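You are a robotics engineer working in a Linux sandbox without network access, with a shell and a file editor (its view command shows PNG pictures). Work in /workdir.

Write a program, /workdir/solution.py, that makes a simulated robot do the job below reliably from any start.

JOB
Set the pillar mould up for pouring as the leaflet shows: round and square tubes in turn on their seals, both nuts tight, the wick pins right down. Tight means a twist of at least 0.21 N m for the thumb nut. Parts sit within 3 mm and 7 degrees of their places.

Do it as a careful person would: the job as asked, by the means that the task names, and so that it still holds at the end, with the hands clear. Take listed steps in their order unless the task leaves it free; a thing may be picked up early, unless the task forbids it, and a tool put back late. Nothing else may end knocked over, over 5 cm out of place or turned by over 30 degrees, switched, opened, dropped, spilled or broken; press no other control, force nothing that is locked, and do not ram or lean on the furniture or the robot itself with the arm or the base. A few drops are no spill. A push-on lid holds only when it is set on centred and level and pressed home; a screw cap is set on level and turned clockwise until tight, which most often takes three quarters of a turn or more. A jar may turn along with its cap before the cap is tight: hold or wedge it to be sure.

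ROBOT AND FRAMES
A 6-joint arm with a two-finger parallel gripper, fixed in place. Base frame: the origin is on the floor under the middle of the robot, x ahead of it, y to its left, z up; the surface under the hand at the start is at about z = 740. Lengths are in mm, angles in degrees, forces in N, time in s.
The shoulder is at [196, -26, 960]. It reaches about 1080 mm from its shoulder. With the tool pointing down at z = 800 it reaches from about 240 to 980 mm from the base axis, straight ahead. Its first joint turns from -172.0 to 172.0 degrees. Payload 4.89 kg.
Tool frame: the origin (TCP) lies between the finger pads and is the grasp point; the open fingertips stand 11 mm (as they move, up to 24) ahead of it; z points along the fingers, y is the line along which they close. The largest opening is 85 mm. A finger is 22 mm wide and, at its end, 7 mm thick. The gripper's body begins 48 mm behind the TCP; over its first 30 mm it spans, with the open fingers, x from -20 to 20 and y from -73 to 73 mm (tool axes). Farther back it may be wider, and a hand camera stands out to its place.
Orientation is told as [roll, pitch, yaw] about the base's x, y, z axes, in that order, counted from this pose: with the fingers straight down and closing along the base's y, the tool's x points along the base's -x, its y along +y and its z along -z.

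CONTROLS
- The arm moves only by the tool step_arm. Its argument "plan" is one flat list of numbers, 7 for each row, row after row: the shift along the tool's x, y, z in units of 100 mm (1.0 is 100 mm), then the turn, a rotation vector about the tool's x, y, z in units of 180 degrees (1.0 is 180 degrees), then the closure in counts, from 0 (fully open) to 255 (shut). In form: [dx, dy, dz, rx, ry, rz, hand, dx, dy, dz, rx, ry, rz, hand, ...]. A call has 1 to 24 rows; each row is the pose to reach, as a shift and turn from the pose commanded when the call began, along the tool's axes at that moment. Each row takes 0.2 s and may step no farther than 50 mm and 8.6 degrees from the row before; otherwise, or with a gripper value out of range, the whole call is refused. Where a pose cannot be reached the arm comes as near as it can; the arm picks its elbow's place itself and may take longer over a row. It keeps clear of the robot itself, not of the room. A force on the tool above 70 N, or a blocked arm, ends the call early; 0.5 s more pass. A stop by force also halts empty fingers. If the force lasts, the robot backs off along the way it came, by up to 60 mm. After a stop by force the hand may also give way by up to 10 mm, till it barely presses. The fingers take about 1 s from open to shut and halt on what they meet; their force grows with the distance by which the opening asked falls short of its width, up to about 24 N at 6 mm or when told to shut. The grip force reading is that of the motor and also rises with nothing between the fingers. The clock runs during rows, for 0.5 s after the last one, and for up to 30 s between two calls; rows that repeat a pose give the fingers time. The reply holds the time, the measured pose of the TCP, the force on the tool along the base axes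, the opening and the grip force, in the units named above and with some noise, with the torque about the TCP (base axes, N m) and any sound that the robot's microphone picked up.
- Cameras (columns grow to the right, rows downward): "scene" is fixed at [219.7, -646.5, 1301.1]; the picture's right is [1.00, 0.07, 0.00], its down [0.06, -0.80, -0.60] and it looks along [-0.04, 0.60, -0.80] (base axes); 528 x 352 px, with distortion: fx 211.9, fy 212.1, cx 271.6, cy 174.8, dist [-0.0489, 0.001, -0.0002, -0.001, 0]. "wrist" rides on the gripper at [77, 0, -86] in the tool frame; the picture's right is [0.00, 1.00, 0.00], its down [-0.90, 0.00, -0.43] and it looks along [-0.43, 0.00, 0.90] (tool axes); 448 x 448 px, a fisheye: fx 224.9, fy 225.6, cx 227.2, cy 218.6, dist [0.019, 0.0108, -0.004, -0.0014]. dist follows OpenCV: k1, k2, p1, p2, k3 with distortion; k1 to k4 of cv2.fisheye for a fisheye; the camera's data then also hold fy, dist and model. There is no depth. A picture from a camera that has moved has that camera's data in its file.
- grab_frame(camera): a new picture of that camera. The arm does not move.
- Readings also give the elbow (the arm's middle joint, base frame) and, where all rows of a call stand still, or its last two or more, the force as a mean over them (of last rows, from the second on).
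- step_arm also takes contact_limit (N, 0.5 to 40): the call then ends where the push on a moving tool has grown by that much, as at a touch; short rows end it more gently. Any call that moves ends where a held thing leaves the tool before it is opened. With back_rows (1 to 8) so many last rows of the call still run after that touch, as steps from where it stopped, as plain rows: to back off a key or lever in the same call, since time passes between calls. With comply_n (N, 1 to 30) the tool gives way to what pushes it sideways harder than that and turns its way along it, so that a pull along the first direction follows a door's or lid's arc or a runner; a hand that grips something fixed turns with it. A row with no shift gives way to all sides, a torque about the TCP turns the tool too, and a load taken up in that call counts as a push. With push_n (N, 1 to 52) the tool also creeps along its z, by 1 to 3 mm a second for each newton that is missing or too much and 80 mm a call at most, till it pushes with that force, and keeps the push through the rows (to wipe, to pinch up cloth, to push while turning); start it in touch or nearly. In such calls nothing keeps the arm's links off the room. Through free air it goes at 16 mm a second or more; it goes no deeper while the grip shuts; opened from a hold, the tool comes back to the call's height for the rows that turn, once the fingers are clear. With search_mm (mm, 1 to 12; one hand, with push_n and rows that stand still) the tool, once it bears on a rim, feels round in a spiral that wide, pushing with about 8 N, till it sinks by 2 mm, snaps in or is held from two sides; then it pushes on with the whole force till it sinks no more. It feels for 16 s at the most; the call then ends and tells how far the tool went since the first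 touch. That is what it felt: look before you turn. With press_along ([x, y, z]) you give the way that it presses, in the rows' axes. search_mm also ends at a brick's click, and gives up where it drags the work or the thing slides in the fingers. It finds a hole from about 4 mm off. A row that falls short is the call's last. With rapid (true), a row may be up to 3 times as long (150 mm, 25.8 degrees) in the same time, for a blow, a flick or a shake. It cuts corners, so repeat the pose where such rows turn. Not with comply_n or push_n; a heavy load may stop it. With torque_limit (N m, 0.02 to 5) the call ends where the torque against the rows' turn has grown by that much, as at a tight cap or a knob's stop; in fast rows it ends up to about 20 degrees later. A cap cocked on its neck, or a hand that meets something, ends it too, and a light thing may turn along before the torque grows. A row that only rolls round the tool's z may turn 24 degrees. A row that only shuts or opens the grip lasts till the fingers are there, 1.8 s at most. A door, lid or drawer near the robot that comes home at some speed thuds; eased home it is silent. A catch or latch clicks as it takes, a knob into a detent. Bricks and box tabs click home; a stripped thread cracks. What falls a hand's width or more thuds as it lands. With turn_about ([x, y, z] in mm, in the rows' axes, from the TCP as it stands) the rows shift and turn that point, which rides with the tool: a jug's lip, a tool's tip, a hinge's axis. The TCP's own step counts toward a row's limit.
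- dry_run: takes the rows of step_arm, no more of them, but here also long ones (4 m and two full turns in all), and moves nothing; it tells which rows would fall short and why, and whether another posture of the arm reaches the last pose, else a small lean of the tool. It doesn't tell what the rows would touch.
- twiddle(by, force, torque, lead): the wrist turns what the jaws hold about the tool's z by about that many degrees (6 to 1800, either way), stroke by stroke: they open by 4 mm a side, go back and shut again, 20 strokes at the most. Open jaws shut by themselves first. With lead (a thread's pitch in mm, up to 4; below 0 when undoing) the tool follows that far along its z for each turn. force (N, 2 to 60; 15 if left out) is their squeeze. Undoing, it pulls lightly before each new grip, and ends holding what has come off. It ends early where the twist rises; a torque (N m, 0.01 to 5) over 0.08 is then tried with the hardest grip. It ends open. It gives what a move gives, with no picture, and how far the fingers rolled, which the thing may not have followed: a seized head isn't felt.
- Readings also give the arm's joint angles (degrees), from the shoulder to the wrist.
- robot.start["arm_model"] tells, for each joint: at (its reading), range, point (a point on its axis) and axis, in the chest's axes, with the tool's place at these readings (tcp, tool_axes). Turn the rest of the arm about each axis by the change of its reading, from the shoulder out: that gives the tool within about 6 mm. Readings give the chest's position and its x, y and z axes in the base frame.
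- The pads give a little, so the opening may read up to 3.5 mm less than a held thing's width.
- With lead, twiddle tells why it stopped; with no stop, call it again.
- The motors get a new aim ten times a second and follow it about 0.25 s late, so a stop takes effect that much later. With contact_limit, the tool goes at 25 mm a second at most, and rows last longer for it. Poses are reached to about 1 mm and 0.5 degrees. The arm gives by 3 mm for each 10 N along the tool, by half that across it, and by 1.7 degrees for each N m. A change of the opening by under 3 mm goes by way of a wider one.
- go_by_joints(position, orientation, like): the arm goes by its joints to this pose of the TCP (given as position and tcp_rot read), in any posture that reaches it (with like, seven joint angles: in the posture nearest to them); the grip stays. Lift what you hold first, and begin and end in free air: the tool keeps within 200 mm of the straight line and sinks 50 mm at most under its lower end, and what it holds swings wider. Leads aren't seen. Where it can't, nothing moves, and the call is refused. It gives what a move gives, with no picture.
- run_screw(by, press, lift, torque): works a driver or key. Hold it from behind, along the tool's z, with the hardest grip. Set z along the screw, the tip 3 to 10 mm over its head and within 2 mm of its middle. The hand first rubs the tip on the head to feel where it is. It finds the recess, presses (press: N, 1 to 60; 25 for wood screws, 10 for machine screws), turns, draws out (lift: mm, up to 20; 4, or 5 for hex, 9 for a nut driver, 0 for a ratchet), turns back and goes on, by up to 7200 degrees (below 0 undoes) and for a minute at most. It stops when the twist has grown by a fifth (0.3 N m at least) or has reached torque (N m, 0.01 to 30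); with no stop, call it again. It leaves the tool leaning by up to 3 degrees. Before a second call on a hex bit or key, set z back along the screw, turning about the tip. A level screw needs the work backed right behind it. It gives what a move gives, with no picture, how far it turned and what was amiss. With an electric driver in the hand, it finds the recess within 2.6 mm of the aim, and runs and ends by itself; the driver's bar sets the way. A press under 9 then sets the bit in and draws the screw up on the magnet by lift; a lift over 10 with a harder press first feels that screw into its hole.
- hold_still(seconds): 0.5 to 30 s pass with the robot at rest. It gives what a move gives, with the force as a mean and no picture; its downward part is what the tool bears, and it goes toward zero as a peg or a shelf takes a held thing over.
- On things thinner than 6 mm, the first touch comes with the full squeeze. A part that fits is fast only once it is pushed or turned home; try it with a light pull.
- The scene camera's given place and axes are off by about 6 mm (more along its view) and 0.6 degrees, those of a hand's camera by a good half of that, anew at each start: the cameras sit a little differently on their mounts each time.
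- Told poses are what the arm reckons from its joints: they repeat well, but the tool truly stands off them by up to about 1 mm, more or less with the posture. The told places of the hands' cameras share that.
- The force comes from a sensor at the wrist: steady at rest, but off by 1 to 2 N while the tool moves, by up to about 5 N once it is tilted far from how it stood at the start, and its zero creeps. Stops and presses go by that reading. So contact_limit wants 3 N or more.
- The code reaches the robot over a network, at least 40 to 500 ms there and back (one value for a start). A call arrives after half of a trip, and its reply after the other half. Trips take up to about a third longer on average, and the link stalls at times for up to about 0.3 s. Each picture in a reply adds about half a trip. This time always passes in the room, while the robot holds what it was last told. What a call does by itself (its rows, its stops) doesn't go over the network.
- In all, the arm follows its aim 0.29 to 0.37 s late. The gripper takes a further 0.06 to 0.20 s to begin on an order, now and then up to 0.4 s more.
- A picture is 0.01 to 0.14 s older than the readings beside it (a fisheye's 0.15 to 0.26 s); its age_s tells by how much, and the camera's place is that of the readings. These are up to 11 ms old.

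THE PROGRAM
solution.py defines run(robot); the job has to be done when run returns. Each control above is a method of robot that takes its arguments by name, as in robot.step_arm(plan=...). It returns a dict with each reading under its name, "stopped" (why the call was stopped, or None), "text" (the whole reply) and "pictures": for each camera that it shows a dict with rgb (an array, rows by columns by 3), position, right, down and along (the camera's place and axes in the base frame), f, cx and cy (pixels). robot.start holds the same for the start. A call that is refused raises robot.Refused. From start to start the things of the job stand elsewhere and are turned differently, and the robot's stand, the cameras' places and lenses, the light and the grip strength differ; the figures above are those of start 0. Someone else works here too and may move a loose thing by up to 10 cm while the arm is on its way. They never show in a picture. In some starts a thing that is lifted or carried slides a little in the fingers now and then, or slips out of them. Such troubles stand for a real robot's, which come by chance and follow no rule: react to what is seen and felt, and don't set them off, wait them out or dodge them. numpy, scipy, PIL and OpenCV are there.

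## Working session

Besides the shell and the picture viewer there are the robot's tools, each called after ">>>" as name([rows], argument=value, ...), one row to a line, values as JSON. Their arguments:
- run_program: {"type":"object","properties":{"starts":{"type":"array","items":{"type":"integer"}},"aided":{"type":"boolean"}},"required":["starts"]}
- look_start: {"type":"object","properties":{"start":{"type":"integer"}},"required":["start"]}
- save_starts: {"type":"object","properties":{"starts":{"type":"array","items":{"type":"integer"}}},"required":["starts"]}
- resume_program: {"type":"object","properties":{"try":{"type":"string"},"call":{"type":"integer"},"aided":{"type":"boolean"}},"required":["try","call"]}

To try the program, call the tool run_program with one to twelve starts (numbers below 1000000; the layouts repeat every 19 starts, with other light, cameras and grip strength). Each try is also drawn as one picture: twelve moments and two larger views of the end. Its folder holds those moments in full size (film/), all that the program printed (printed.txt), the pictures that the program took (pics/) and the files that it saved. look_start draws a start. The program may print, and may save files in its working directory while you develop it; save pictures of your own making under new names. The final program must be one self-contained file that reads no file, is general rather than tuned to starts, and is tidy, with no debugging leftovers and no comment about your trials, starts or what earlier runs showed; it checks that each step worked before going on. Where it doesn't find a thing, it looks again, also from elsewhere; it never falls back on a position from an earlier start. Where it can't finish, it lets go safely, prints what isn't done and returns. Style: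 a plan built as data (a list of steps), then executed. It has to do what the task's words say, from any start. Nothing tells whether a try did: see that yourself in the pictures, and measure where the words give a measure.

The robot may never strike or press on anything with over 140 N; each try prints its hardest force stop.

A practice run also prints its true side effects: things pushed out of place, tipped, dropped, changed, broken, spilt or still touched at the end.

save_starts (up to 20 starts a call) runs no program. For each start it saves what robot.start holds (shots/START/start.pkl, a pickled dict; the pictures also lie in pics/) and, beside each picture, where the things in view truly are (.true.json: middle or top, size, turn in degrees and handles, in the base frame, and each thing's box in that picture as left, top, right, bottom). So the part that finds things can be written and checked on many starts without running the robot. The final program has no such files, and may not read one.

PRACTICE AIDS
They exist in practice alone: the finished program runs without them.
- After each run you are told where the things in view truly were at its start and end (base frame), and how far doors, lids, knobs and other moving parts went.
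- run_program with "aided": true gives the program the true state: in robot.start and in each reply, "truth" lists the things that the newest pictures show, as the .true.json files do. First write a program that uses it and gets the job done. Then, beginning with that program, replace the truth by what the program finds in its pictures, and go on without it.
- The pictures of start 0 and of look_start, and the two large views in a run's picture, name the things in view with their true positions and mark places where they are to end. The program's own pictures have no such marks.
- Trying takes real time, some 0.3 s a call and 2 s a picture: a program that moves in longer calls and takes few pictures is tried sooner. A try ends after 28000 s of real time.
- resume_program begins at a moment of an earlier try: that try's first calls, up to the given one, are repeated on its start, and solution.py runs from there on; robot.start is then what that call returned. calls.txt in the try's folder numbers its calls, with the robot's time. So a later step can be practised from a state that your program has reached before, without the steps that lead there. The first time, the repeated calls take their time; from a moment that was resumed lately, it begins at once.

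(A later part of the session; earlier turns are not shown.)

```bash
cd /workdir && wc -l src/*.py && cat src/j_job.py
```

```text
  146 src/a_geometry.py
  128 src/b_shapes.py
  206 src/c_vision.py
  165 src/d_finding.py
   98 src/e_fallen.py
  127 src/f_arm.py
  151 src/g_grasp.py
  556 src/j_job.py
   88 src/z_dev.py
 1665 total
# ---------------------------------------------------------------- the job

@dataclass(frozen=True)
class Seat:
    """A part's place on the mould base."""
    kind: Kind
    along: float
    height: float
    entry: float    # the height at which the part meets what guides it

    @property
    def pose(self):
        return shift(self.along, 0, self.height)

    @property
    def depth(self):
        return self.entry - self.height

    @property
    def slack(self):
        """How far short of its place the part may be let go; the pins are pressed down afterwards."""
        return 7 if self.kind is PIN else 1.8

    def __str__(self):
        return f"the {self.kind.name} {self.along:+.0f} mm from the middle"


class Bench:
    """The robot at the table, with what it knows of the things there."""

    def __init__(self, robot):
        self.robot = robot
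        self.arm = Arm(robot)
        self.mount = inverse(self.arm.pose) @ camera_pose(robot.start["pictures"]["wrist"])
        self.base = None
        self.fitted = []        # the seats that are filled
        self.loose = []
        self.held = None        # with its pose in the tool frame
        self.emptied = []       # where things were picked up
        self.aimed_at = None    # the seat that is being filled
        self.blocked = []       # the grasps on the way to which the hand met something
        self.strayed = []       # things to look for, as they were last known

    @property
    def mould(self):
        return [Thing(BASE, self.base)] + [Thing(seat.kind, self.base @ seat.pose) for seat in self.fitted]

    @property
    def fixtures(self):
        return self.mould + [Thing(LEAFLET, self.base)]

    @property
    def holding(self):
        return self.held is not None and self.arm.gap > self.held.kind.width / 2

    def in_hand(self):
        return [Thing(self.held.kind, self.arm.pose @ self.held.pose)] if self.held else []

    def obstacles(self, but=None, leaflet=True):
        loose = [thing for thing in self.loose if not (but and same_place(thing, but))]
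        return np.vstack([thing.skin for thing in (self.fixtures if leaflet else self.mould) + loose])

    def look(self):
        picture = self.robot.grab_frame(camera="wrist")["pictures"]["wrist"]
        return View(picture, Thing(gripper(round(self.arm.gap)), self.arm.pose), self.mount)

    def lift_clear(self):
        clear = aloft(self.arm.aim)
        if clear[2, 3] > self.arm.aim[2, 3] + 3:
            self.arm.move(clear, stride=35)
        self.arm.fix_aim()

    def travel(self, goal, opening=None):
        """Takes the empty hand to a pose at or above the travel height."""
        self.lift_clear()
        if opening is not None:
            self.arm.opening = opening
        self.arm.move(goal, stride=48, settle=True)

    def carry(self, goal):
        self.arm.trace(low_route(self.arm.aim, goal, self.held, self.obstacles()) + [goal])
        self.arm.fix_aim()

    def look_from(self, point, yaw, height, opening):
        self.travel(within_reach(hand_down(*point[:2], yaw, height)), opening)
        return self.look()

    def find_base(self):
        """Looks round till the empty base is in full view."""
        hint = seal_cluster(self.robot.start["pictures"])
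        hint = self.arm.aim[:3, 3] if hint is None else hint
        distance = np.clip(length(hint[:2]) + 100, 550, 720)
        for swing in (0, -30, 30, -60, 60, -90, 90):
            point = place(turn(z=bearing(hint) + swing), [distance, 0, 0])
            for _ in range(2):
                view = self.look_from(point, bearing(point), 340, 0)
                fits = [fit_level(view, [Thing(BASE, pose)], 10, 4) for pose in spot(view, BASE, view.eye, 480, 3)]
                best = max(fits, key=lambda match: match.quality * match.seen, default=None)
                if not best or best.quality < 0.6:
                    break
                if best.quality * best.seen > 0.87:
                    return best.pose
                point = best.pose[:3, 3]
        raise Setback("the mould base is nowhere to be seen")

    def measure_base(self):
        """Finds the base and, from views all round it, its exact pose and the camera's mount."""
        base = self.find_base()
        if base[:2, 1] @ base[:2, 3] > 0:
            base = base @ turn(z=180)
        facing = bearing(-base[:3, 1])
        views = [self.look_from(place(base, [along, aside, 0]), facing, 175, 85)
                 for along, aside in ((-130, -20), (130, -20), (0, -100))]
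        self.travel(hand_down(*base[:2, 3], facing - 90, 160))
        for yaw in (facing - 90, facing, facing + 90):
            self.arm.move(hand_down(*base[:2, 3], yaw, 88), settle=True)
            views.append(self.look())
        base, mount = calibrate(views, base, self.mount)
        for view in views:
            view.remount(mount)
            match = fit_level(view, [Thing(BASE, base)], 3, 1)
            if match.quality < 0.6 or apart(match.pose, base) > 1.2:
                raise Setback("the views of the mould base disagree")
        self.base, self.mount = base, mount

    def still_there(self, thing, view, others):
        """True unless the view shows plainly that the thing has gone."""
        match = fit_level(view, [thing], 4, 4, others, metal=thing.lying)
        return match.quality > 0.5 or match.seen < 0.5 or angle_between(view.eye - thing.middle, UP) > 50

    def observe(self, view):
        """Brings the list of loose things up to date."""
        others = self.fixtures + self.in_hand()
        standing = [thing for thing in detect(view, LOOSE_KINDS, view.eye, view.eye[2] - TABLE, others)
                    if angle_between(view.eye - thing.middle, UP) < 50 and apart(thing.pose, self.base) < 520]
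        things = [old for old in self.loose if old.fallen and
                  self.still_there(old, view, others + [new for new in standing if not same_place(old, new)])]
        things += [new for new in standing if not any(same_place(new, thing) for thing in things)]
        things += [old for old in self.loose if old.kind is not PIN
                   and not any(same_place(old, thing) for thing in things)
                   and self.still_there(old, view, others + things)]
        for rack in [thing for thing in things if thing.kind is RACK]:
            for hole in RACK_HOLES:
                pin = Thing(PIN, rack.pose @ shift(hole, 0, 6.3))
                match = leaning_pin(view, pin.pose)
                plain = match.seen > 0.6 and angle_between(view.eye - pin.middle, UP) < 50
                plain = plain and view.shows(pin.middle[None], others)[0]
                if match.quality > 0.55 if plain else any(same_place(pin, old) for old in self.loose):
                    things.append(pin)
        self.loose = things

    def survey(self, wanted=None):
        """Looks over the table from high up, and then from lower down till a thing of the wanted kind is seen."""
        high = [(-200, -40, 0, 300), (0, 20, 0, 300), (230, -20, 0, 300), (230, -170, 90, 300)]
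        low = [(along, aside, yaw, 200) for aside, yaw, way in ((-170, -90, -1), (0, 0, 1), (170, 0, -1))
               for along in (-300, -100, 100, 300)[::way]]
        for index, (along, aside, yaw, height) in enumerate(high + low):
            if index >= len(high) and (wanted is None or self.known(wanted)):
                break
            point = place(self.base, [along, aside, 0])
            self.observe(self.look_from(point, bearing(point) + yaw, height, 0))

    def search(self, kind, point):
        """Looks from three sides for a thing that may lie any way up, and for whatever it has knocked over."""
        wanted = [kind]
        farther = place(self.base, lattice(range(-500, 501, 250), (-150, 130), [0]))
        for around in [point, *sorted(farther, key=lambda other: length(other - point))]:
            views = [self.look_from(around, bearing(around) + yaw, 190, 0) for yaw in (-90, 0, 90)]
            for thing in [thing for thing in self.loose if thing.kind not in (RACK, PIN)]:
                others = self.fixtures + [other for other in self.loose if other is not thing]
                if sum(self.still_there(thing, view, others) for view in views) < 2:
                    self.loose.remove(thing)
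                    wanted.append(thing.kind)
            for kind in list(wanted):
                ledges = {seat.height + seat.kind.height for seat in self.fitted} | {NUT_STARTS[0].height}
                thing = find_fallen(views, kind, around, self.fixtures + self.loose, ledges)
                if thing:
                    self.loose.append(thing)
                    wanted.remove(kind)
            if not wanted:
                break

    def find_mould_again(self):
        view = self.look_from(self.base[:3, 3], bearing(self.base[:3, 3]), 300, 0)
        fits = []
        for x, y, yaw in lattice(range(-100, 101, 50), range(-100, 101, 40), range(-45, 46, 9)):
            motion = motion_in(self.base, [x, y, 0, 0, 0, yaw])
            pieces = [Thing(thing.kind, motion @ thing.pose) for thing in self.mould]
            fits.append(fit([view], pieces, pieces[0].pose, (25, 20, 0, 0, 0, 5)))
        best = max(fits, key=lambda match: match.quality * match.seen)
        if best.quality < 0.5:
            raise Setback("the mould is nowhere to be seen")
        self.base = best.pose
        views = [self.look_from(place(self.base, [x, -20, 0]), bearing(-self.base[:3, 1]), 175, 85) for x in STUDS]
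        self.base = fit(views, self.mould, self.base, (5, 5, 0, 0, 0, 2)).pose

    def track_mould(self, view):
        """Follows the mould if it has been nudged."""
        match = fit([view], self.mould, self.base, (8, 8, 0, 0, 0, 2), self.in_hand() + self.loose)
        if match.quality < 0.4:
            self.strayed.append(self.mould[0])
            raise Setback("the mould is not where it was")
        here = self.arm.aim[:3, 3]
        if match.seen > 0.2 and length(place(match.pose @ inverse(self.base), here) - here) > 2.8:
            self.base = match.pose

    def known(self, kind, near=None):
        return [thing for thing in self.loose if thing.kind is kind and (not near or same_place(thing, near))]

    def choose(self, kind, near=None):
        grasps = [best_grasp(thing, self.obstacles(but=thing), self.arm.aim, self.blocked)
                  or best_grasp(thing, self.obstacles(but=thing, leaflet=False), self.arm.aim, self.blocked)
                  for thing in self.known(kind, near)]
        return max(filter(None, grasps), default=None,
                   key=lambda grasp: grasp.merit - apart(grasp.thing.pose, self.base) / 50)

    def bring_to_hand(self, kind, near):
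        """Looks for a thing of a kind and, if it is hemmed in, slides it into the open."""
        self.survey(kind)
        if not self.known(kind):
            self.search(kind, self.base[:3, 3])
        if self.known(kind, near) and not self.choose(kind, near):
            self.slide_out(self.known(kind, near)[0])

    def slide_out(self, thing):
        obstacles = self.obstacles(but=thing, leaflet=False)
        pinch = best_pinch(thing, obstacles)
        for spot in self.open_spots(thing.middle, self.obstacles(but=thing)) if pinch else []:
            step = spot - thing.middle[:2]
            moved = Thing(thing.kind, shift(*step) @ thing.pose)
            if can_slide(pinch, step, obstacles) and best_grasp(moved, obstacles, pinch.pose):
                self.reach_for(pinch)
                self.strayed.append(moved)
                self.arm.set_fingers(0)
                self.arm.feel_to(shift(*step, 1) @ self.arm.aim, 5, 8)
                return self.recover()
        raise Setback(f"the {thing.kind.name} is hemmed in")

    def reach_for(self, grasp):
        """Brings the open fingers down round a thing, which then no longer counts as lying about."""
        self.travel(aloft(grasp.pose), grasp.opening)
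        free = self.arm.feel_to(shift(z=40) @ grasp.pose, 10, 7) and self.arm.feel_to(grasp.pose, 4, 7)
        if not free and self.arm.pose[2, 3] > grasp.pose[2, 3] + 2:
            self.blocked.append(grasp.pose)
            raise Setback(f"the hand met something on its way to the {grasp.thing.kind.name}")
        self.loose = [other for other in self.loose if not same_place(other, grasp.thing)]

    def approach(self, kind, near=None):
        """Hovers over a thing of a kind, and gives a grasp that a fresh picture bears out."""
        grasp = self.choose(kind, near)
        for _ in range(6):
            if not grasp:
                self.bring_to_hand(kind, near)
                grasp, near = self.choose(kind), None
            if not grasp:
                break
            self.travel(aloft(grasp.pose), grasp.opening)
            self.observe(self.look())
            planned, grasp = grasp, self.choose(kind, grasp.thing) or self.choose(kind)
            if grasp and apart(grasp.thing.pose, planned.thing.pose) < 12:
                return grasp
        raise Setback(f"no {kind.name} is to be seen where the hand can take it")

    def confirm(self, thing):
        """The pose of a thing that should be between the open fingers."""
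        kind, view = thing.kind, self.look()
        in_rack = kind is PIN and not thing.fallen
        match = leaning_pin(view, thing.pose) if in_rack else fit_level(view, [thing], 6, 8, metal=True)
        if 180 in kind.tumbles and not thing.lying:
            flipped = fit_level(view, [thing.end_for_end], 6, 8)
            if flipped.quality > max(match.quality + 0.05, 0.7):
                self.loose.append(Thing(kind, flipped.pose))
                raise Setback(f"the {kind.name} lies the other way up")
        if match.quality > 0.45 and length(Thing(kind, match.pose).middle - thing.middle) < 4:
            return match.pose
        if thing.fallen:
            self.strayed.append(thing)
        else:
            self.observe(self.look_from(thing.middle, bearing(thing.middle), 230, 0))
        raise Setback(f"the {kind.name} is not between the fingers")

    def pick(self, kind, near=None):
        arm, grasp = self.arm, self.approach(kind, near)
        thing = grasp.thing
        self.reach_for(grasp)
        planned, seen = inverse(grasp.pose) @ thing.pose, inverse(arm.pose) @ self.confirm(thing)
        arm.set_fingers(0)
        if abs(arm.gap - kind.width) > 4:
            self.strayed.append(thing)
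            raise Setback(f"the fingers did not close on the {kind.name}")
        squeezed = turn(y=np.clip(rotation_vector(seen @ inverse(planned))[1], -1.5, 1.5)) @ planned
        squeezed[:3, 3] = seen[:3, 3] * [1, 0, 1]
        self.held = Thing(kind, squeezed)
        self.emptied.append(thing.middle[:2])

    def check_hold(self, view):
        """Measures how the held thing sits in the fingers, taking the simplest account that fits."""
        thing, = self.in_hand()
        pads = self.arm.pose @ shift(z=fingertip(thing.kind.width) - 8)
        accounts = [(0.3, 0.3, 0, 0, 0, 0), (0, 0.3, 14, 0, 0, 0), (7, 0, 12, 0, 14, 0)]
        fits = [fit([view], [thing], pads, spans, metal=True) for spans in accounts[:2 if thing.kind is PIN else 3]]
        best = max(match.quality for match in fits)
        if best < 0.45 or abs(self.arm.gap - thing.kind.width) > 4:
            raise Setback(f"the {thing.kind.name} is askew in the fingers")
        self.held.pose = inverse(self.arm.pose) @ next(match.pose for match in fits if match.quality > 0.7 * best)

    def let_go(self):
        self.strayed += self.in_hand()
        self.arm.set_fingers(self.held.kind.width + 8)
        self.held = None
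        self.arm.rise(32, stride=15, settle=True)

    def open_spots(self, near, obstacles):
        """Points between places where things have stood, so surely on the table; the roomy and near ones first."""
        corners = [*self.emptied, *place(self.base, lattice(STUDS, (-130, 130), [0]))[:, :2]]
        spots = np.unique([np.round((a + b) / 50) * 25 for a, b in itertools.combinations(corners * 2, 2)], axis=0)
        room = np.array([length(obstacles[:, :2] - spot).min() for spot in spots])
        costs = length(spots - near[:2]) / 10 + length(spots - self.base[:2, 3]) / 10 - np.minimum(room, 80)
        return [spot for spot in spots[costs.argsort()] if spare_reach(hand_down(*spot, 0, 150)) > 10]

    def free_spot(self):
        """Where and how the held thing can be put on the table, as nearly upright as can be, and taken up again."""
        kind, obstacles, hand = self.held.kind, self.obstacles(), self.arm.aim
        spots = self.open_spots(hand[:3, 3], obstacles)[:40]
        for tilt, spot in itertools.product((0, *kind.tumbles)[kind is PIN:], spots):
            facing = bearing(inverse(self.held.pose)[:3, 1]) - 90
            things = [Thing(kind, on_table(*spot, yaw) @ kind.resting(tilt) @ turn(z=side - facing))
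                      for yaw in range(0, 360, 20) for side in (0, 180)]
            options = [(thing.pose @ inverse(self.held.pose), thing) for thing in things]
            for pose, thing in sorted(options, key=lambda option: abs(wrist_roll(option[0]) - wrist_roll(hand))
                                      + 2 * angle_between(option[0][:3, 2], hand[:3, 2])):
                pose = off_table(pose, kind.width)
                if angle_between(pose[:3, 2], -UP) > 61 or not workable(pose, 45):
                    continue
                around = place(inverse(thing.pose), obstacles)
                if (min(solid.distance(around).min() for solid in kind.solids + kind.others) > 12
                        and clearance(pose, round(kind.width + 8), obstacles) > 3):
                    again = best_grasp(thing, obstacles, pose)
                    if again and slant(again.pose, again.thing) < max(tilt - 50, 1):
                        return pose, thing
        raise Setback(f"there is no room to put the {kind.name} down")

    def set_down(self):
        pose, thing = self.free_spot()
        self.carry(shift(z=CARRY_HEIGHT) @ pose)
        self.arm.feel_to(shift(z=-3) @ pose, 3, 4)
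        self.let_go()
        if not thing.lying and self.still_there(thing, self.look(), self.fixtures):
            self.strayed.pop()
            self.loose.append(thing)

    def tool_at(self, seat, turned):
        """The tool's pose with the held part in its seat."""
        return self.base @ seat.pose @ turn(z=turned) @ inverse(self.held.pose)

    def way_round(self, seat):
        """How to turn the held part so that the hand has room; by choice the fingers close across the mould."""
        across = 90 - bearing(inverse(self.held.pose)[:3, 1])
        choices = []
        for aside in (0, 180, 90, 270) if seat.kind is PIN else (0, 180):
            pose = self.tool_at(seat, across + aside)
            room = clearance(shift(z=seat.slack) @ pose, round(seat.kind.width + 8), self.obstacles())
            if workable(pose, seat.depth + 10) and room > 0:
                turning = abs(wrist_roll(pose) - wrist_roll(self.arm.aim))
                choices.append((turning + 2 * (aside % 180) - 30 * min(room, 5), across + aside))
        if not choices:
            raise Setback(f"the hand has no room to fit {seat}")
        return min(choices)[1]

    def insert(self, seat):
        arm, turned = self.arm, self.way_round(seat)
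        self.carry(shift(z=seat.depth + 14) @ self.tool_at(seat, turned))
        view = self.look()
        self.check_hold(view)
        self.track_mould(view)
        pads, gripped = shift(z=fingertip(seat.kind.width) - 8), self.held.pose
        for swing in (3, -3, 6, -6, 9, -9, 0) if seat.kind is PIN else (0, 0, 0):
            goal = self.tool_at(seat, turned)
            if self.push_home(seat, goal) or not self.holding:
                return self.let_go()
            arm.rise(goal[2, 3] + seat.depth + 8 - arm.aim[2, 3], stride=10, settle=True)
            arm.fix_aim()
            if seat.kind is PIN:
                self.held.pose = motion_in(pads, [0, 0, 0, 0, swing, 0]) @ gripped
            else:
                self.check_hold(self.look())
        raise Setback(f"{seat} will not go home")

    def push_home(self, seat, goal):
        """Lowers the held part into its seat, feeling round for the way in. Tells whether it went home."""
        arm = self.arm
        arm.move(shift(z=seat.depth + 8) @ goal)
        entered = arm.feel_to(shift(z=seat.depth - 5) @ goal, 1.5, 4 if seat.kind is PIN else 6)
        if entered:
            arm.feel_to(shift(z=-2) @ goal, 4 if seat.kind is PIN else 1.5, 6)
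        for options in ({}, {"search_mm": 3}):
            if self.holding and arm.pose[2, 3] > goal[2, 3] + seat.slack and (entered or seat.kind is not PIN):
                arm.press_down(10, **options)
        return arm.pose[2, 3] < goal[2, 3] + seat.slack

    def sits(self, seat, view):
        """Whether the view shows the part in its seat; a pin may still stand proud."""
        for proud in range(0, 21 if seat.kind is PIN else 1, 4):
            thing = Thing(seat.kind, self.base @ seat.pose @ shift(z=proud))
            match = fit_level(view, [thing], 4, 3, [other for other in self.mould if not same_place(other, thing)])
            if match.quality > 0.5 and apart(match.pose, thing.pose) < 4:
                return True
        return False

    def fell_into(self, seat):
        """Whether views from both sides show a part that got away to be home in its seat."""
        home = Thing(seat.kind, self.base @ seat.pose)
        height = max(seat.height + seat.kind.height + 55, TRAVEL_HEIGHT + 25)
        views = [self.look_from(home.middle, bearing(-self.base[:3, 1]) + yaw, height, 60) for yaw in (-90, 90)]
        found = Thing(seat.kind, fit(views, [home], shift(*home.middle), (3, 3, 6, 8, 8, 3), self.mould).pose)
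        level = abs(found.middle[2] - home.middle[2]) < 1.8 and found.tilt < (3.5 if seat in SEAL_SEATS else 8)
        return all(self.sits(seat, view) for view in views) and (level or seat.kind in (NUT, PIN))

    def in_the_way(self, seat):
        """The loose parts that lie in a seat or where the hand has to go to fill it."""
        home = Thing(seat.kind, self.base @ seat.pose)
        poses = [grasp_pose(home, yaw, 0) for yaw in (0, 180)]
        return [thing for thing in self.loose if (thing.fallen or thing.kind not in (RACK, PIN))
                and (home.distance(thing.skin) < 3
                     or max(clearance(pose, round(seat.kind.width + 8), thing.skin) for pose in poses) < 1)]

    def install(self, seat):
        if seat in self.fitted:
            return
        self.aimed_at = seat
        for thing in self.in_the_way(seat):
            self.pick(thing.kind, near=thing)
            self.recover()
        self.pick(seat.kind)
        for _ in range(4):
            if slant(np.eye(4), self.held) > (42 if seat.kind is PIN else 15):
                self.recover()
                self.pick(seat.kind)
        self.insert(seat)
        if not self.sits(seat, self.look()):
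            raise Setback(f"{seat} is not to be seen in its seat")
        self.strayed.pop()
        self.fitted.append(seat)

    def straddle_nut(self, seat, roll):
        """Brings the open fingers down round a nut on its stud, with the last joint at an angle."""
        position = place(self.base @ seat.pose, [0, 0, NUT.tips + fingertip(NUT.width)])
        pose = posture(position, -UP)[0] @ turn(z=roll)
        self.travel(aloft(pose), NUT.width + 10)
        if not self.arm.feel_to(pose, 5, 7):
            raise Setback(f"the fingers met something on their way to {seat}")

    def run_down(self, started, home):
        """Spins a nut down its stud in long strokes, till it is at or near the bar."""
        arm, stroke = self.arm, 312
        self.straddle_nut(started, -stroke / 2)
        for count in range(6):
            if count:
                arm.roll(-stroke)
            arm.set_fingers(NUT.width - 2.8)
            free = arm.roll(stroke, sink=THREAD_PITCH * stroke / 360, torque_limit=0.13)
            arm.set_fingers(NUT.width + 9)
            if not free:
                break
        self.fitted[self.fitted.index(started)] = home

    def tighten(self, seat):
        """Turns a nut till the twist is well over what is asked; a weak grip settles for a smaller margin."""
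        for margin in (1.45, 1.4, 1.25, 1.15, 1.05):
            self.straddle_nut(seat, -60)
            if self.arm.screw(margin * NUT_TWIST, THREAD_PITCH):
                return
        raise Setback(f"{seat} does not get tight")

    def press_pin(self, seat):
        """Pushes on a pin's head with the shut fingers, and feels that it is right down."""
        head = place(self.base @ seat.pose, [0, 0, PIN.height + fingertip(0)])
        pose = posture(head, -UP)[0]
        self.travel(shift(z=22) @ pose, 0)
        self.arm.feel_to(shift(z=-3) @ pose, 2.5, 6)
        if self.arm.pose[2, 3] > head[2] + 1.5:
            self.arm.press_down(12)
        if abs(self.arm.pose[2, 3] - head[2] + 1.5) > 3:
            raise Setback(f"{seat} is not right down")

    def stand_clear(self):
        """Puts down what the hand holds, opens it and lifts it clear of everything."""
        if self.holding:
            self.set_down()
        self.strayed += self.in_hand()
        self.held = None
        if self.arm.gap > self.arm.opening + 1:
            self.arm.set_fingers(self.arm.gap + 10)
        self.lift_clear()

    def recover(self):
        """Empties the hand, and finds whatever is not accounted for."""
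        self.stand_clear()
        while self.strayed:
            thing, seat = self.strayed[0], self.aimed_at
            if thing.kind is BASE:
                self.find_mould_again()
            elif thing.kind is seat.kind and apart(thing.pose, self.base @ seat.pose) < 60 and self.fell_into(seat):
                self.fitted.append(seat)
            else:
                self.search(thing.kind, thing.middle)
            self.strayed.pop(0)


THREAD_PITCH = 1.25
NUT_TWIST = 0.21
LOOSE_KINDS = (ROUND_SEAL, SQUARE_SEAL, ROUND_TUBE, SQUARE_TUBE, BAR, NUT, RACK)
SEAL_SEATS = [Seat(kind, x, 14, 19) for kind, x in zip(itertools.cycle((ROUND_SEAL, SQUARE_SEAL)), POCKETS)]
TUBE_SEATS = [Seat(kind, x, 27, 35) for kind, x in zip(itertools.cycle((ROUND_TUBE, SQUARE_TUBE)), POCKETS)]
BAR_SEAT = Seat(BAR, 0, 92, 120)
NUT_STARTS = [Seat(NUT, x, 113, 120) for x in STUDS]
NUT_SEATS = [Seat(NUT, x, 106, 120) for x in STUDS]
PIN_SEATS = [Seat(PIN, x, 19, 106) for x in POCKETS]

PLAN = [
    ("find the mould base", Bench.measure_base),
    ("find the parts", Bench.survey),
    *[("fit the seals", Bench.install, seat) for seat in SEAL_SEATS],
    *[("fit the tubes", Bench.install, seat) for seat in TUBE_SEATS],
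    ("fit the clamp bar", Bench.install, BAR_SEAT),
    *[("put the nuts on", Bench.install, seat) for seat in NUT_STARTS],
    *[("run the nuts down", Bench.run_down, start, seat) for start, seat in zip(NUT_STARTS[::-1], NUT_SEATS[::-1])],
    *[("tighten the nuts", Bench.tighten, seat) for seat in NUT_SEATS * 2],
    *[("fit the wick pins", Bench.install, seat) for seat in PIN_SEATS],
    *[("press the wick pins down", Bench.press_pin, seat) for seat in PIN_SEATS[::-1]],
    ("take the hand away", Bench.stand_clear),
]
TRIES = 7


def carry_out(bench, name, action, *arguments):
    """Tries a step, and again from a safe state after each setback. Tells whether it worked."""
    for tried in range(TRIES):
        try:
            if tried:
                bench.recover()
            action(bench, *arguments)
            return True
        except (Setback, bench.robot.Refused) as setback:
            print(f"{name}: {setback}")
    return False


def run(robot):
    bench = Bench(robot)
    for index, step in enumerate(PLAN):
        if not carry_out(bench, *step):
            carry_out(bench, "let go", Bench.stand_clear)
            print("Not done:", "; ".join(dict.fromkeys(name for name, *_ in PLAN[index:])))
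            return
    print("The mould is set up.")
```

```bash
cd /workdir && cat src/g_grasp.py src/f_arm.py
```

```text
# ---------------------------------------------------------------- choosing how to hold and carry things

TRAVEL_HEIGHT = 135     # over the table; all that stands on it is lower
CARRY_HEIGHT = 42       # the small things on the table that don't belong to the job are lower
CARRY_MARGIN = 13       # over the parts, since a held thing may slide down in the fingers
LEANS = (0, 10, -10, 20, -20, 30, -30, 38, -38, 46, -46, 54, -54, 60, -60)


@dataclass
class Grasp:
    thing: Thing
    pose: np.ndarray
    opening: int
    merit: float


def slant(tool, thing):
    """The angle between the hand's axis and the thing's; 0 for a grasp from its top."""
    return angle_between(-tool[:3, 2], thing.pose[:3, 2])


def clearance(pose, gap, obstacles):
    """The room that the hand and the wrist have, to some points and to the table."""
    hand, joints = gripper(gap), wrist_joints(pose)
    near = place(inverse(pose), obstacles[length(obstacles - pose[:3, 3]) < 250])
    rooms = [place(pose, solid.corners)[:, 2].min() - TABLE - 4 for solid in hand.solids[2:] + hand.others]
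    rooms += [solid.distance(near).min() for solid in hand.solids + hand.others if len(near)]
    rooms += [min(joint[2] - TABLE - 20, length(obstacles - joint).min()) - 62 for joint in joints]
    return min(rooms)


def aloft(pose):
    """The pose above this one at which the empty hand can travel, drawn in if out of reach."""
    return within_reach(shift(z=TABLE + TRAVEL_HEIGHT - place(pose, gripper(20).skin)[:, 2].min()) @ pose)


def within_reach(pose):
    while spare_reach(pose) < 0:
        pose = shift(*-2 * unit(pose[:2, 3])) @ pose
    return pose


def workable(pose, lift):
    """Whether the arm can take the pose and rise from it."""
    return (min(spare_reach(pose), spare_reach(shift(z=lift) @ pose)) > 0
            and abs(wrist_roll(pose)) < Arm.ROLL_LIMIT and length(wrist_joints(pose)[0, :2]) > 330)


def off_table(pose, gap):
    """The tool's pose, raised if the fingertips would touch the table."""
    lowest = place(pose, gripper(round(gap)).solids[0].corners)[:, 2].min()
    return shift(z=max(0, TABLE + 1.5 - lowest)) @ pose


def grasp_pose(thing, yaw, lean):
    """The fingers close along a level line, and the hand leans about that line."""
    kind = thing.kind
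    pads = place(thing.pose, [0, 0, min(kind.tips + 11, kind.height - 7) if thing.lying else kind.tips + 11])
    level = shift(*pads) @ turn(z=bearing(thing.pose[:3, 1]) - 90 + yaw)
    return off_table(level @ turn(y=180 + lean) @ shift(z=11 - fingertip(kind.width)), kind.width)


def alike(a, b):
    return apart(a, b) < 15 and length(rotation_vector(inverse(a) @ b)) < 35


def best_grasp(thing, obstacles, hand, blocked=()):
    """The grasp with room for the hand that comes most nearly from the thing's top, or None."""
    options = []
    for taken in [thing] + [thing.end_for_end] * (thing.lying and thing.kind.shade == "metal"):
        for yaw, lean in itertools.product((0, 180) if thing.lying else thing.kind.turns(15), LEANS):
            pose = grasp_pose(taken, yaw, lean)
            camera_outward = unit(pose[:2, 3]) @ pose[:2, 0]
            cost = 0.3 * slant(pose, taken) + 0.01 * abs(wrist_roll(pose) - wrist_roll(hand))
            cost += 4 * max(camera_outward, 0) + 20 * sum(alike(pose, other) for other in blocked)
            options += [Grasp(taken, pose, round(thing.kind.width + spare), -cost - extra)
                        for spare, extra in ((16, 0), (8, 3))]
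    best = None
    for grasp in sorted(options, key=lambda grasp: -grasp.merit):
        if best and grasp.merit <= best.merit:
            break
        room = clearance(grasp.pose, grasp.opening, obstacles) if workable(grasp.pose, 45) else 0
        grasp.merit += min(room - 8, 0)
        if room > 1 and (not best or grasp.merit > best.merit):
            best = grasp
    return best


def best_pinch(thing, obstacles):
    """A hold anywhere on a thing that is hemmed in, good enough to slide it along; or None."""
    skin, options = thing.skin, []
    for point, yaw in itertools.product(np.unique(np.round(skin[:, :2] / 12), axis=0) * 12, range(0, 360, 15)):
        local = place(inverse(on_table(*point, yaw)), skin)
        strip = local[np.abs(local[:, 0]) < 14]
        if np.abs(local[:, 0]).min() < 5 and np.ptp(strip[:, 1]) < 77:
            _, aside, height = (strip.min(axis=0) + strip.max(axis=0)) / 2
            pose = hand_down(*point, yaw, max(height - 8, 1) + fingertip(0)) @ shift(y=aside)
            opening = round(np.ptp(strip[:, 1]) + 8)
            room = clearance(pose, opening, obstacles) if workable(pose, 45) else 0
            if room > 0.5:
                merit = min(room, 6) - opening / 10 - length(thing.middle[:2] - pose[:2, 3]) / 20
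                options.append(Grasp(thing, pose, opening, merit))
    return max(options, key=lambda grasp: grasp.merit, default=None)


def can_slide(pinch, step, obstacles):
    """Whether a pinched thing and the hand can make a level step without running into anything."""
    least = min(pinch.thing.distance(obstacles) - 2, 2)
    return all(Thing(pinch.thing.kind, shift(*part) @ pinch.thing.pose).distance(obstacles) > least
               and clearance(shift(*part) @ pinch.pose, pinch.opening, obstacles) > 0
               for part in np.linspace(step, 0 * step, int(length(step) / 5) + 1, endpoint=False))


class Relief:
    """The heights at which the things on the table can be passed, with a margin all round."""
    CELL, SPAN = 2, 1300

    def __init__(self, obstacles):
        heights = np.full((2 * self.SPAN // self.CELL,) * 2, TABLE + CARRY_HEIGHT, np.float32)
        np.maximum.at(heights, self.cells(obstacles), obstacles[:, 2] + CARRY_MARGIN)
        self.heights = cv2.dilate(heights, cv2.getStructuringElement(cv2.MORPH_ELLIPSE, (9, 9)))

    def cells(self, points):
        return tuple(((points[:, :2] + self.SPAN) // self.CELL).astype(int).T)

    def lift(self, points):
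        """How far the points have to rise, or may sink, to pass just over everything."""
        return (self.heights[self.cells(points)] - points[:, 2]).max()


def low_route(start, goal, held, obstacles, stride=15):
    """A way for the held thing that keeps low, so that it can't fall far: round tall things rather than over them."""
    relief, load = Relief(obstacles), np.vstack([held.skin, gripper(round(held.kind.width)).skin])
    load = load[load[:, 2] > -150]
    level = shift(z=start[2, 3] - goal[2, 3]) @ goal
    routes = []
    detours = [(0, 0)] + list(itertools.product((70, 120, 190), range(0, 360, 30)))
    for (distance, direction), turned in itertools.product(detours, (goal, start)):
        via = shift(*level[:3, 3] - turned[:3, 3] + place(turn(z=direction), [distance, 0, 0])) @ turned
        if not workable(via, 0) and not np.allclose(via, level):
            continue
        poses = [start] + path(start, via, stride) + path(via, level, stride)
        lifts = ndimage.maximum_filter1d([relief.lift(place(pose, load)) for pose in poses], 3)
        poses = [shift(z=lift) @ pose for lift, pose in zip(lifts, poses)]
        drops = np.array([place(pose, held.skin)[:, 2].min() - TABLE for pose in poses])
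        routes.append(((drops ** 2).sum() * (1 if min(map(spare_reach, poses)) > 0 else 100), poses))
    poses = [within_reach(pose) for pose in min(routes, key=lambda route: route[0])[1]]
    poses = [start, poses[0], *poses, poses[-1], goal]
    return [pose for a, b in zip(poses, poses[1:]) for pose in path(a, b, stride + 2)]


# ---------------------------------------------------------------- the arm

class Setback(Exception):
    """A step didn't go as it should."""


def posture(position, ahead):
    """The tool's pose with the last joint at zero, and how much farther the arm could stretch."""
    wrist = position - 242 * ahead - [60, 0, 960]
    swing = np.arctan2(wrist[1], wrist[0]) - np.arcsin(134 / max(length(wrist[:2]), 135))
    outward, sideways = np.array([np.cos(swing), np.sin(swing), 0]), np.array([-np.sin(swing), np.cos(swing), 0])
    x = unit(np.cross(sideways, ahead))
    pose = shift(*position)
    pose[:3, :3] = np.c_[x, np.cross(ahead, x), ahead]
    return pose, 806 - length(wrist + 100 * x - 134 * sideways - 10 * outward)


def spare_reach(pose):
    return posture(pose[:3, 3], pose[:3, 2])[1]


def wrist_roll(pose):
    """The angle of the last joint."""
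    return bearing((inverse(posture(pose[:3, 3], pose[:3, 2])[0]) @ pose)[:3, 0])


def wrist_joints(pose):
    """The middles of the wrist's two knuckles and of the forearm's end."""
    knuckles = place(posture(pose[:3, 3], pose[:3, 2])[0], [[0, 0, -242], [100, 0, -242]])
    return np.vstack([knuckles, knuckles[1] + 134 * unit(np.cross(knuckles[0], UP))])


def rotation_vector(pose):
    return Rotation.from_matrix(pose[:3, :3]).as_rotvec(degrees=True)


def path(start, goal, stride):
    """Poses on a straight line, along which the last joint stays within its range."""
    rolls = wrist_roll(start), wrist_roll(goal)
    count = max(1, int(np.ceil(length(goal[:3, 3] - start[:3, 3]) / stride)))
    while True:
        poses = []
        for share in np.arange(1, count + 1) / count:
            ahead, position = (start + share * (goal - start))[:3, 2:].T
            poses.append(posture(position, unit(ahead))[0] @ turn(z=np.interp(share, (0, 1), rolls)))
        sharpest = max(length(rotation_vector(inverse(a) @ b)) for a, b in zip([start] + poses, poses))
        if sharpest < 8.4:
            return poses
        count = max(count + 1, int(count * sharpest / 8.4))


class Arm:
    """Moves the tool to poses in the base frame. The aim is the pose that the robot was last told."""
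    ROLL_LIMIT = 165

    def __init__(self, robot):
        self.robot = robot
        self.reply = robot.start
        self.aim = self.pose
        self.aim_known = False
        self.opening = self.gap

    @property
    def pose(self):
        roll, pitch, yaw = self.reply["tcp_rot"]
        return shift(*self.reply["position"]) @ turn(z=yaw) @ turn(y=pitch) @ turn(x=roll) @ turn(y=180)

    @property
    def gap(self):
        return self.reply["finger_gap"]

    def follow(self, poses, **options):
        """Goes through the poses, one a row. Tells whether it got to the end."""
        closure = np.clip(round((85.2 - self.opening) / 0.3325), 0, 255)
        for first in range(0, len(poses), 24):
            batch = poses[first:first + 24]
            steps = [inverse(self.aim) @ pose for pose in batch]
            rows = [[*step[:3, 3] / 100, *rotation_vector(step) / 180, closure] for step in steps]
            self.reply = self.robot.step_arm(plan=np.ravel(rows).tolist(), **options)
            self.aim = batch[-1]
            short = length(self.pose[:3, 3] - self.aim[:3, 3]) > (6 if self.aim_known else 15)
            if self.reply["stopped"] or "push_n" in options or short:
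                self.aim, self.aim_known = self.pose, False
                return False
        return True

    def trace(self, poses):
        if not self.follow(poses):
            raise Setback(self.reply["stopped"] or "the arm fell short of its goal")

    def move(self, goal, stride=45, settle=False):
        self.trace(path(self.aim, goal, stride) + [goal] * settle)

    def feel_to(self, goal, stride, force):
        """Moves till it touches something. Tells whether the way was free."""
        return self.follow(path(self.aim, goal, stride), contact_limit=force)

    def rise(self, by, **options):
        self.move(shift(z=by) @ self.aim, **options)

    def roll(self, by, stride=24, sink=0.0, **options):
        count = max(1, int(np.ceil(abs(by) / stride)))
        return self.follow([self.aim @ shift(z=sink * k / count) @ turn(z=by * k / count)
                            for k in range(1, count + 1)], **options)

    def press_down(self, force, **options):
        self.follow([self.aim] * 3, push_n=force, press_along=(-UP @ self.aim[:3, :3]).tolist(), **options)

    def screw(self, torque, pitch):
        """Turns what is between the fingers clockwise. Tells whether the twist rose to the torque."""
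        self.reply = self.robot.twiddle(by=1200, force=24, torque=torque, lead=pitch)
        self.aim, self.aim_known, self.opening = self.pose, False, self.gap
        return "rose to the torque" in self.reply["text"]

    def set_fingers(self, opening):
        self.opening = opening
        self.follow([self.aim])

    def fix_aim(self):
        """After a stop the aim is known only roughly; telling it anew, in free air, makes it exact."""
        if not self.aim_known:
            angles = Rotation.from_matrix((self.aim @ turn(y=180))[:3, :3]).as_euler("xyz", degrees=True)
            self.reply = self.robot.go_by_joints(position=self.aim[:3, 3].tolist(), orientation=angles.tolist(),
                                                 like=self.reply["joint angles"])
            self.aim_known = True
```

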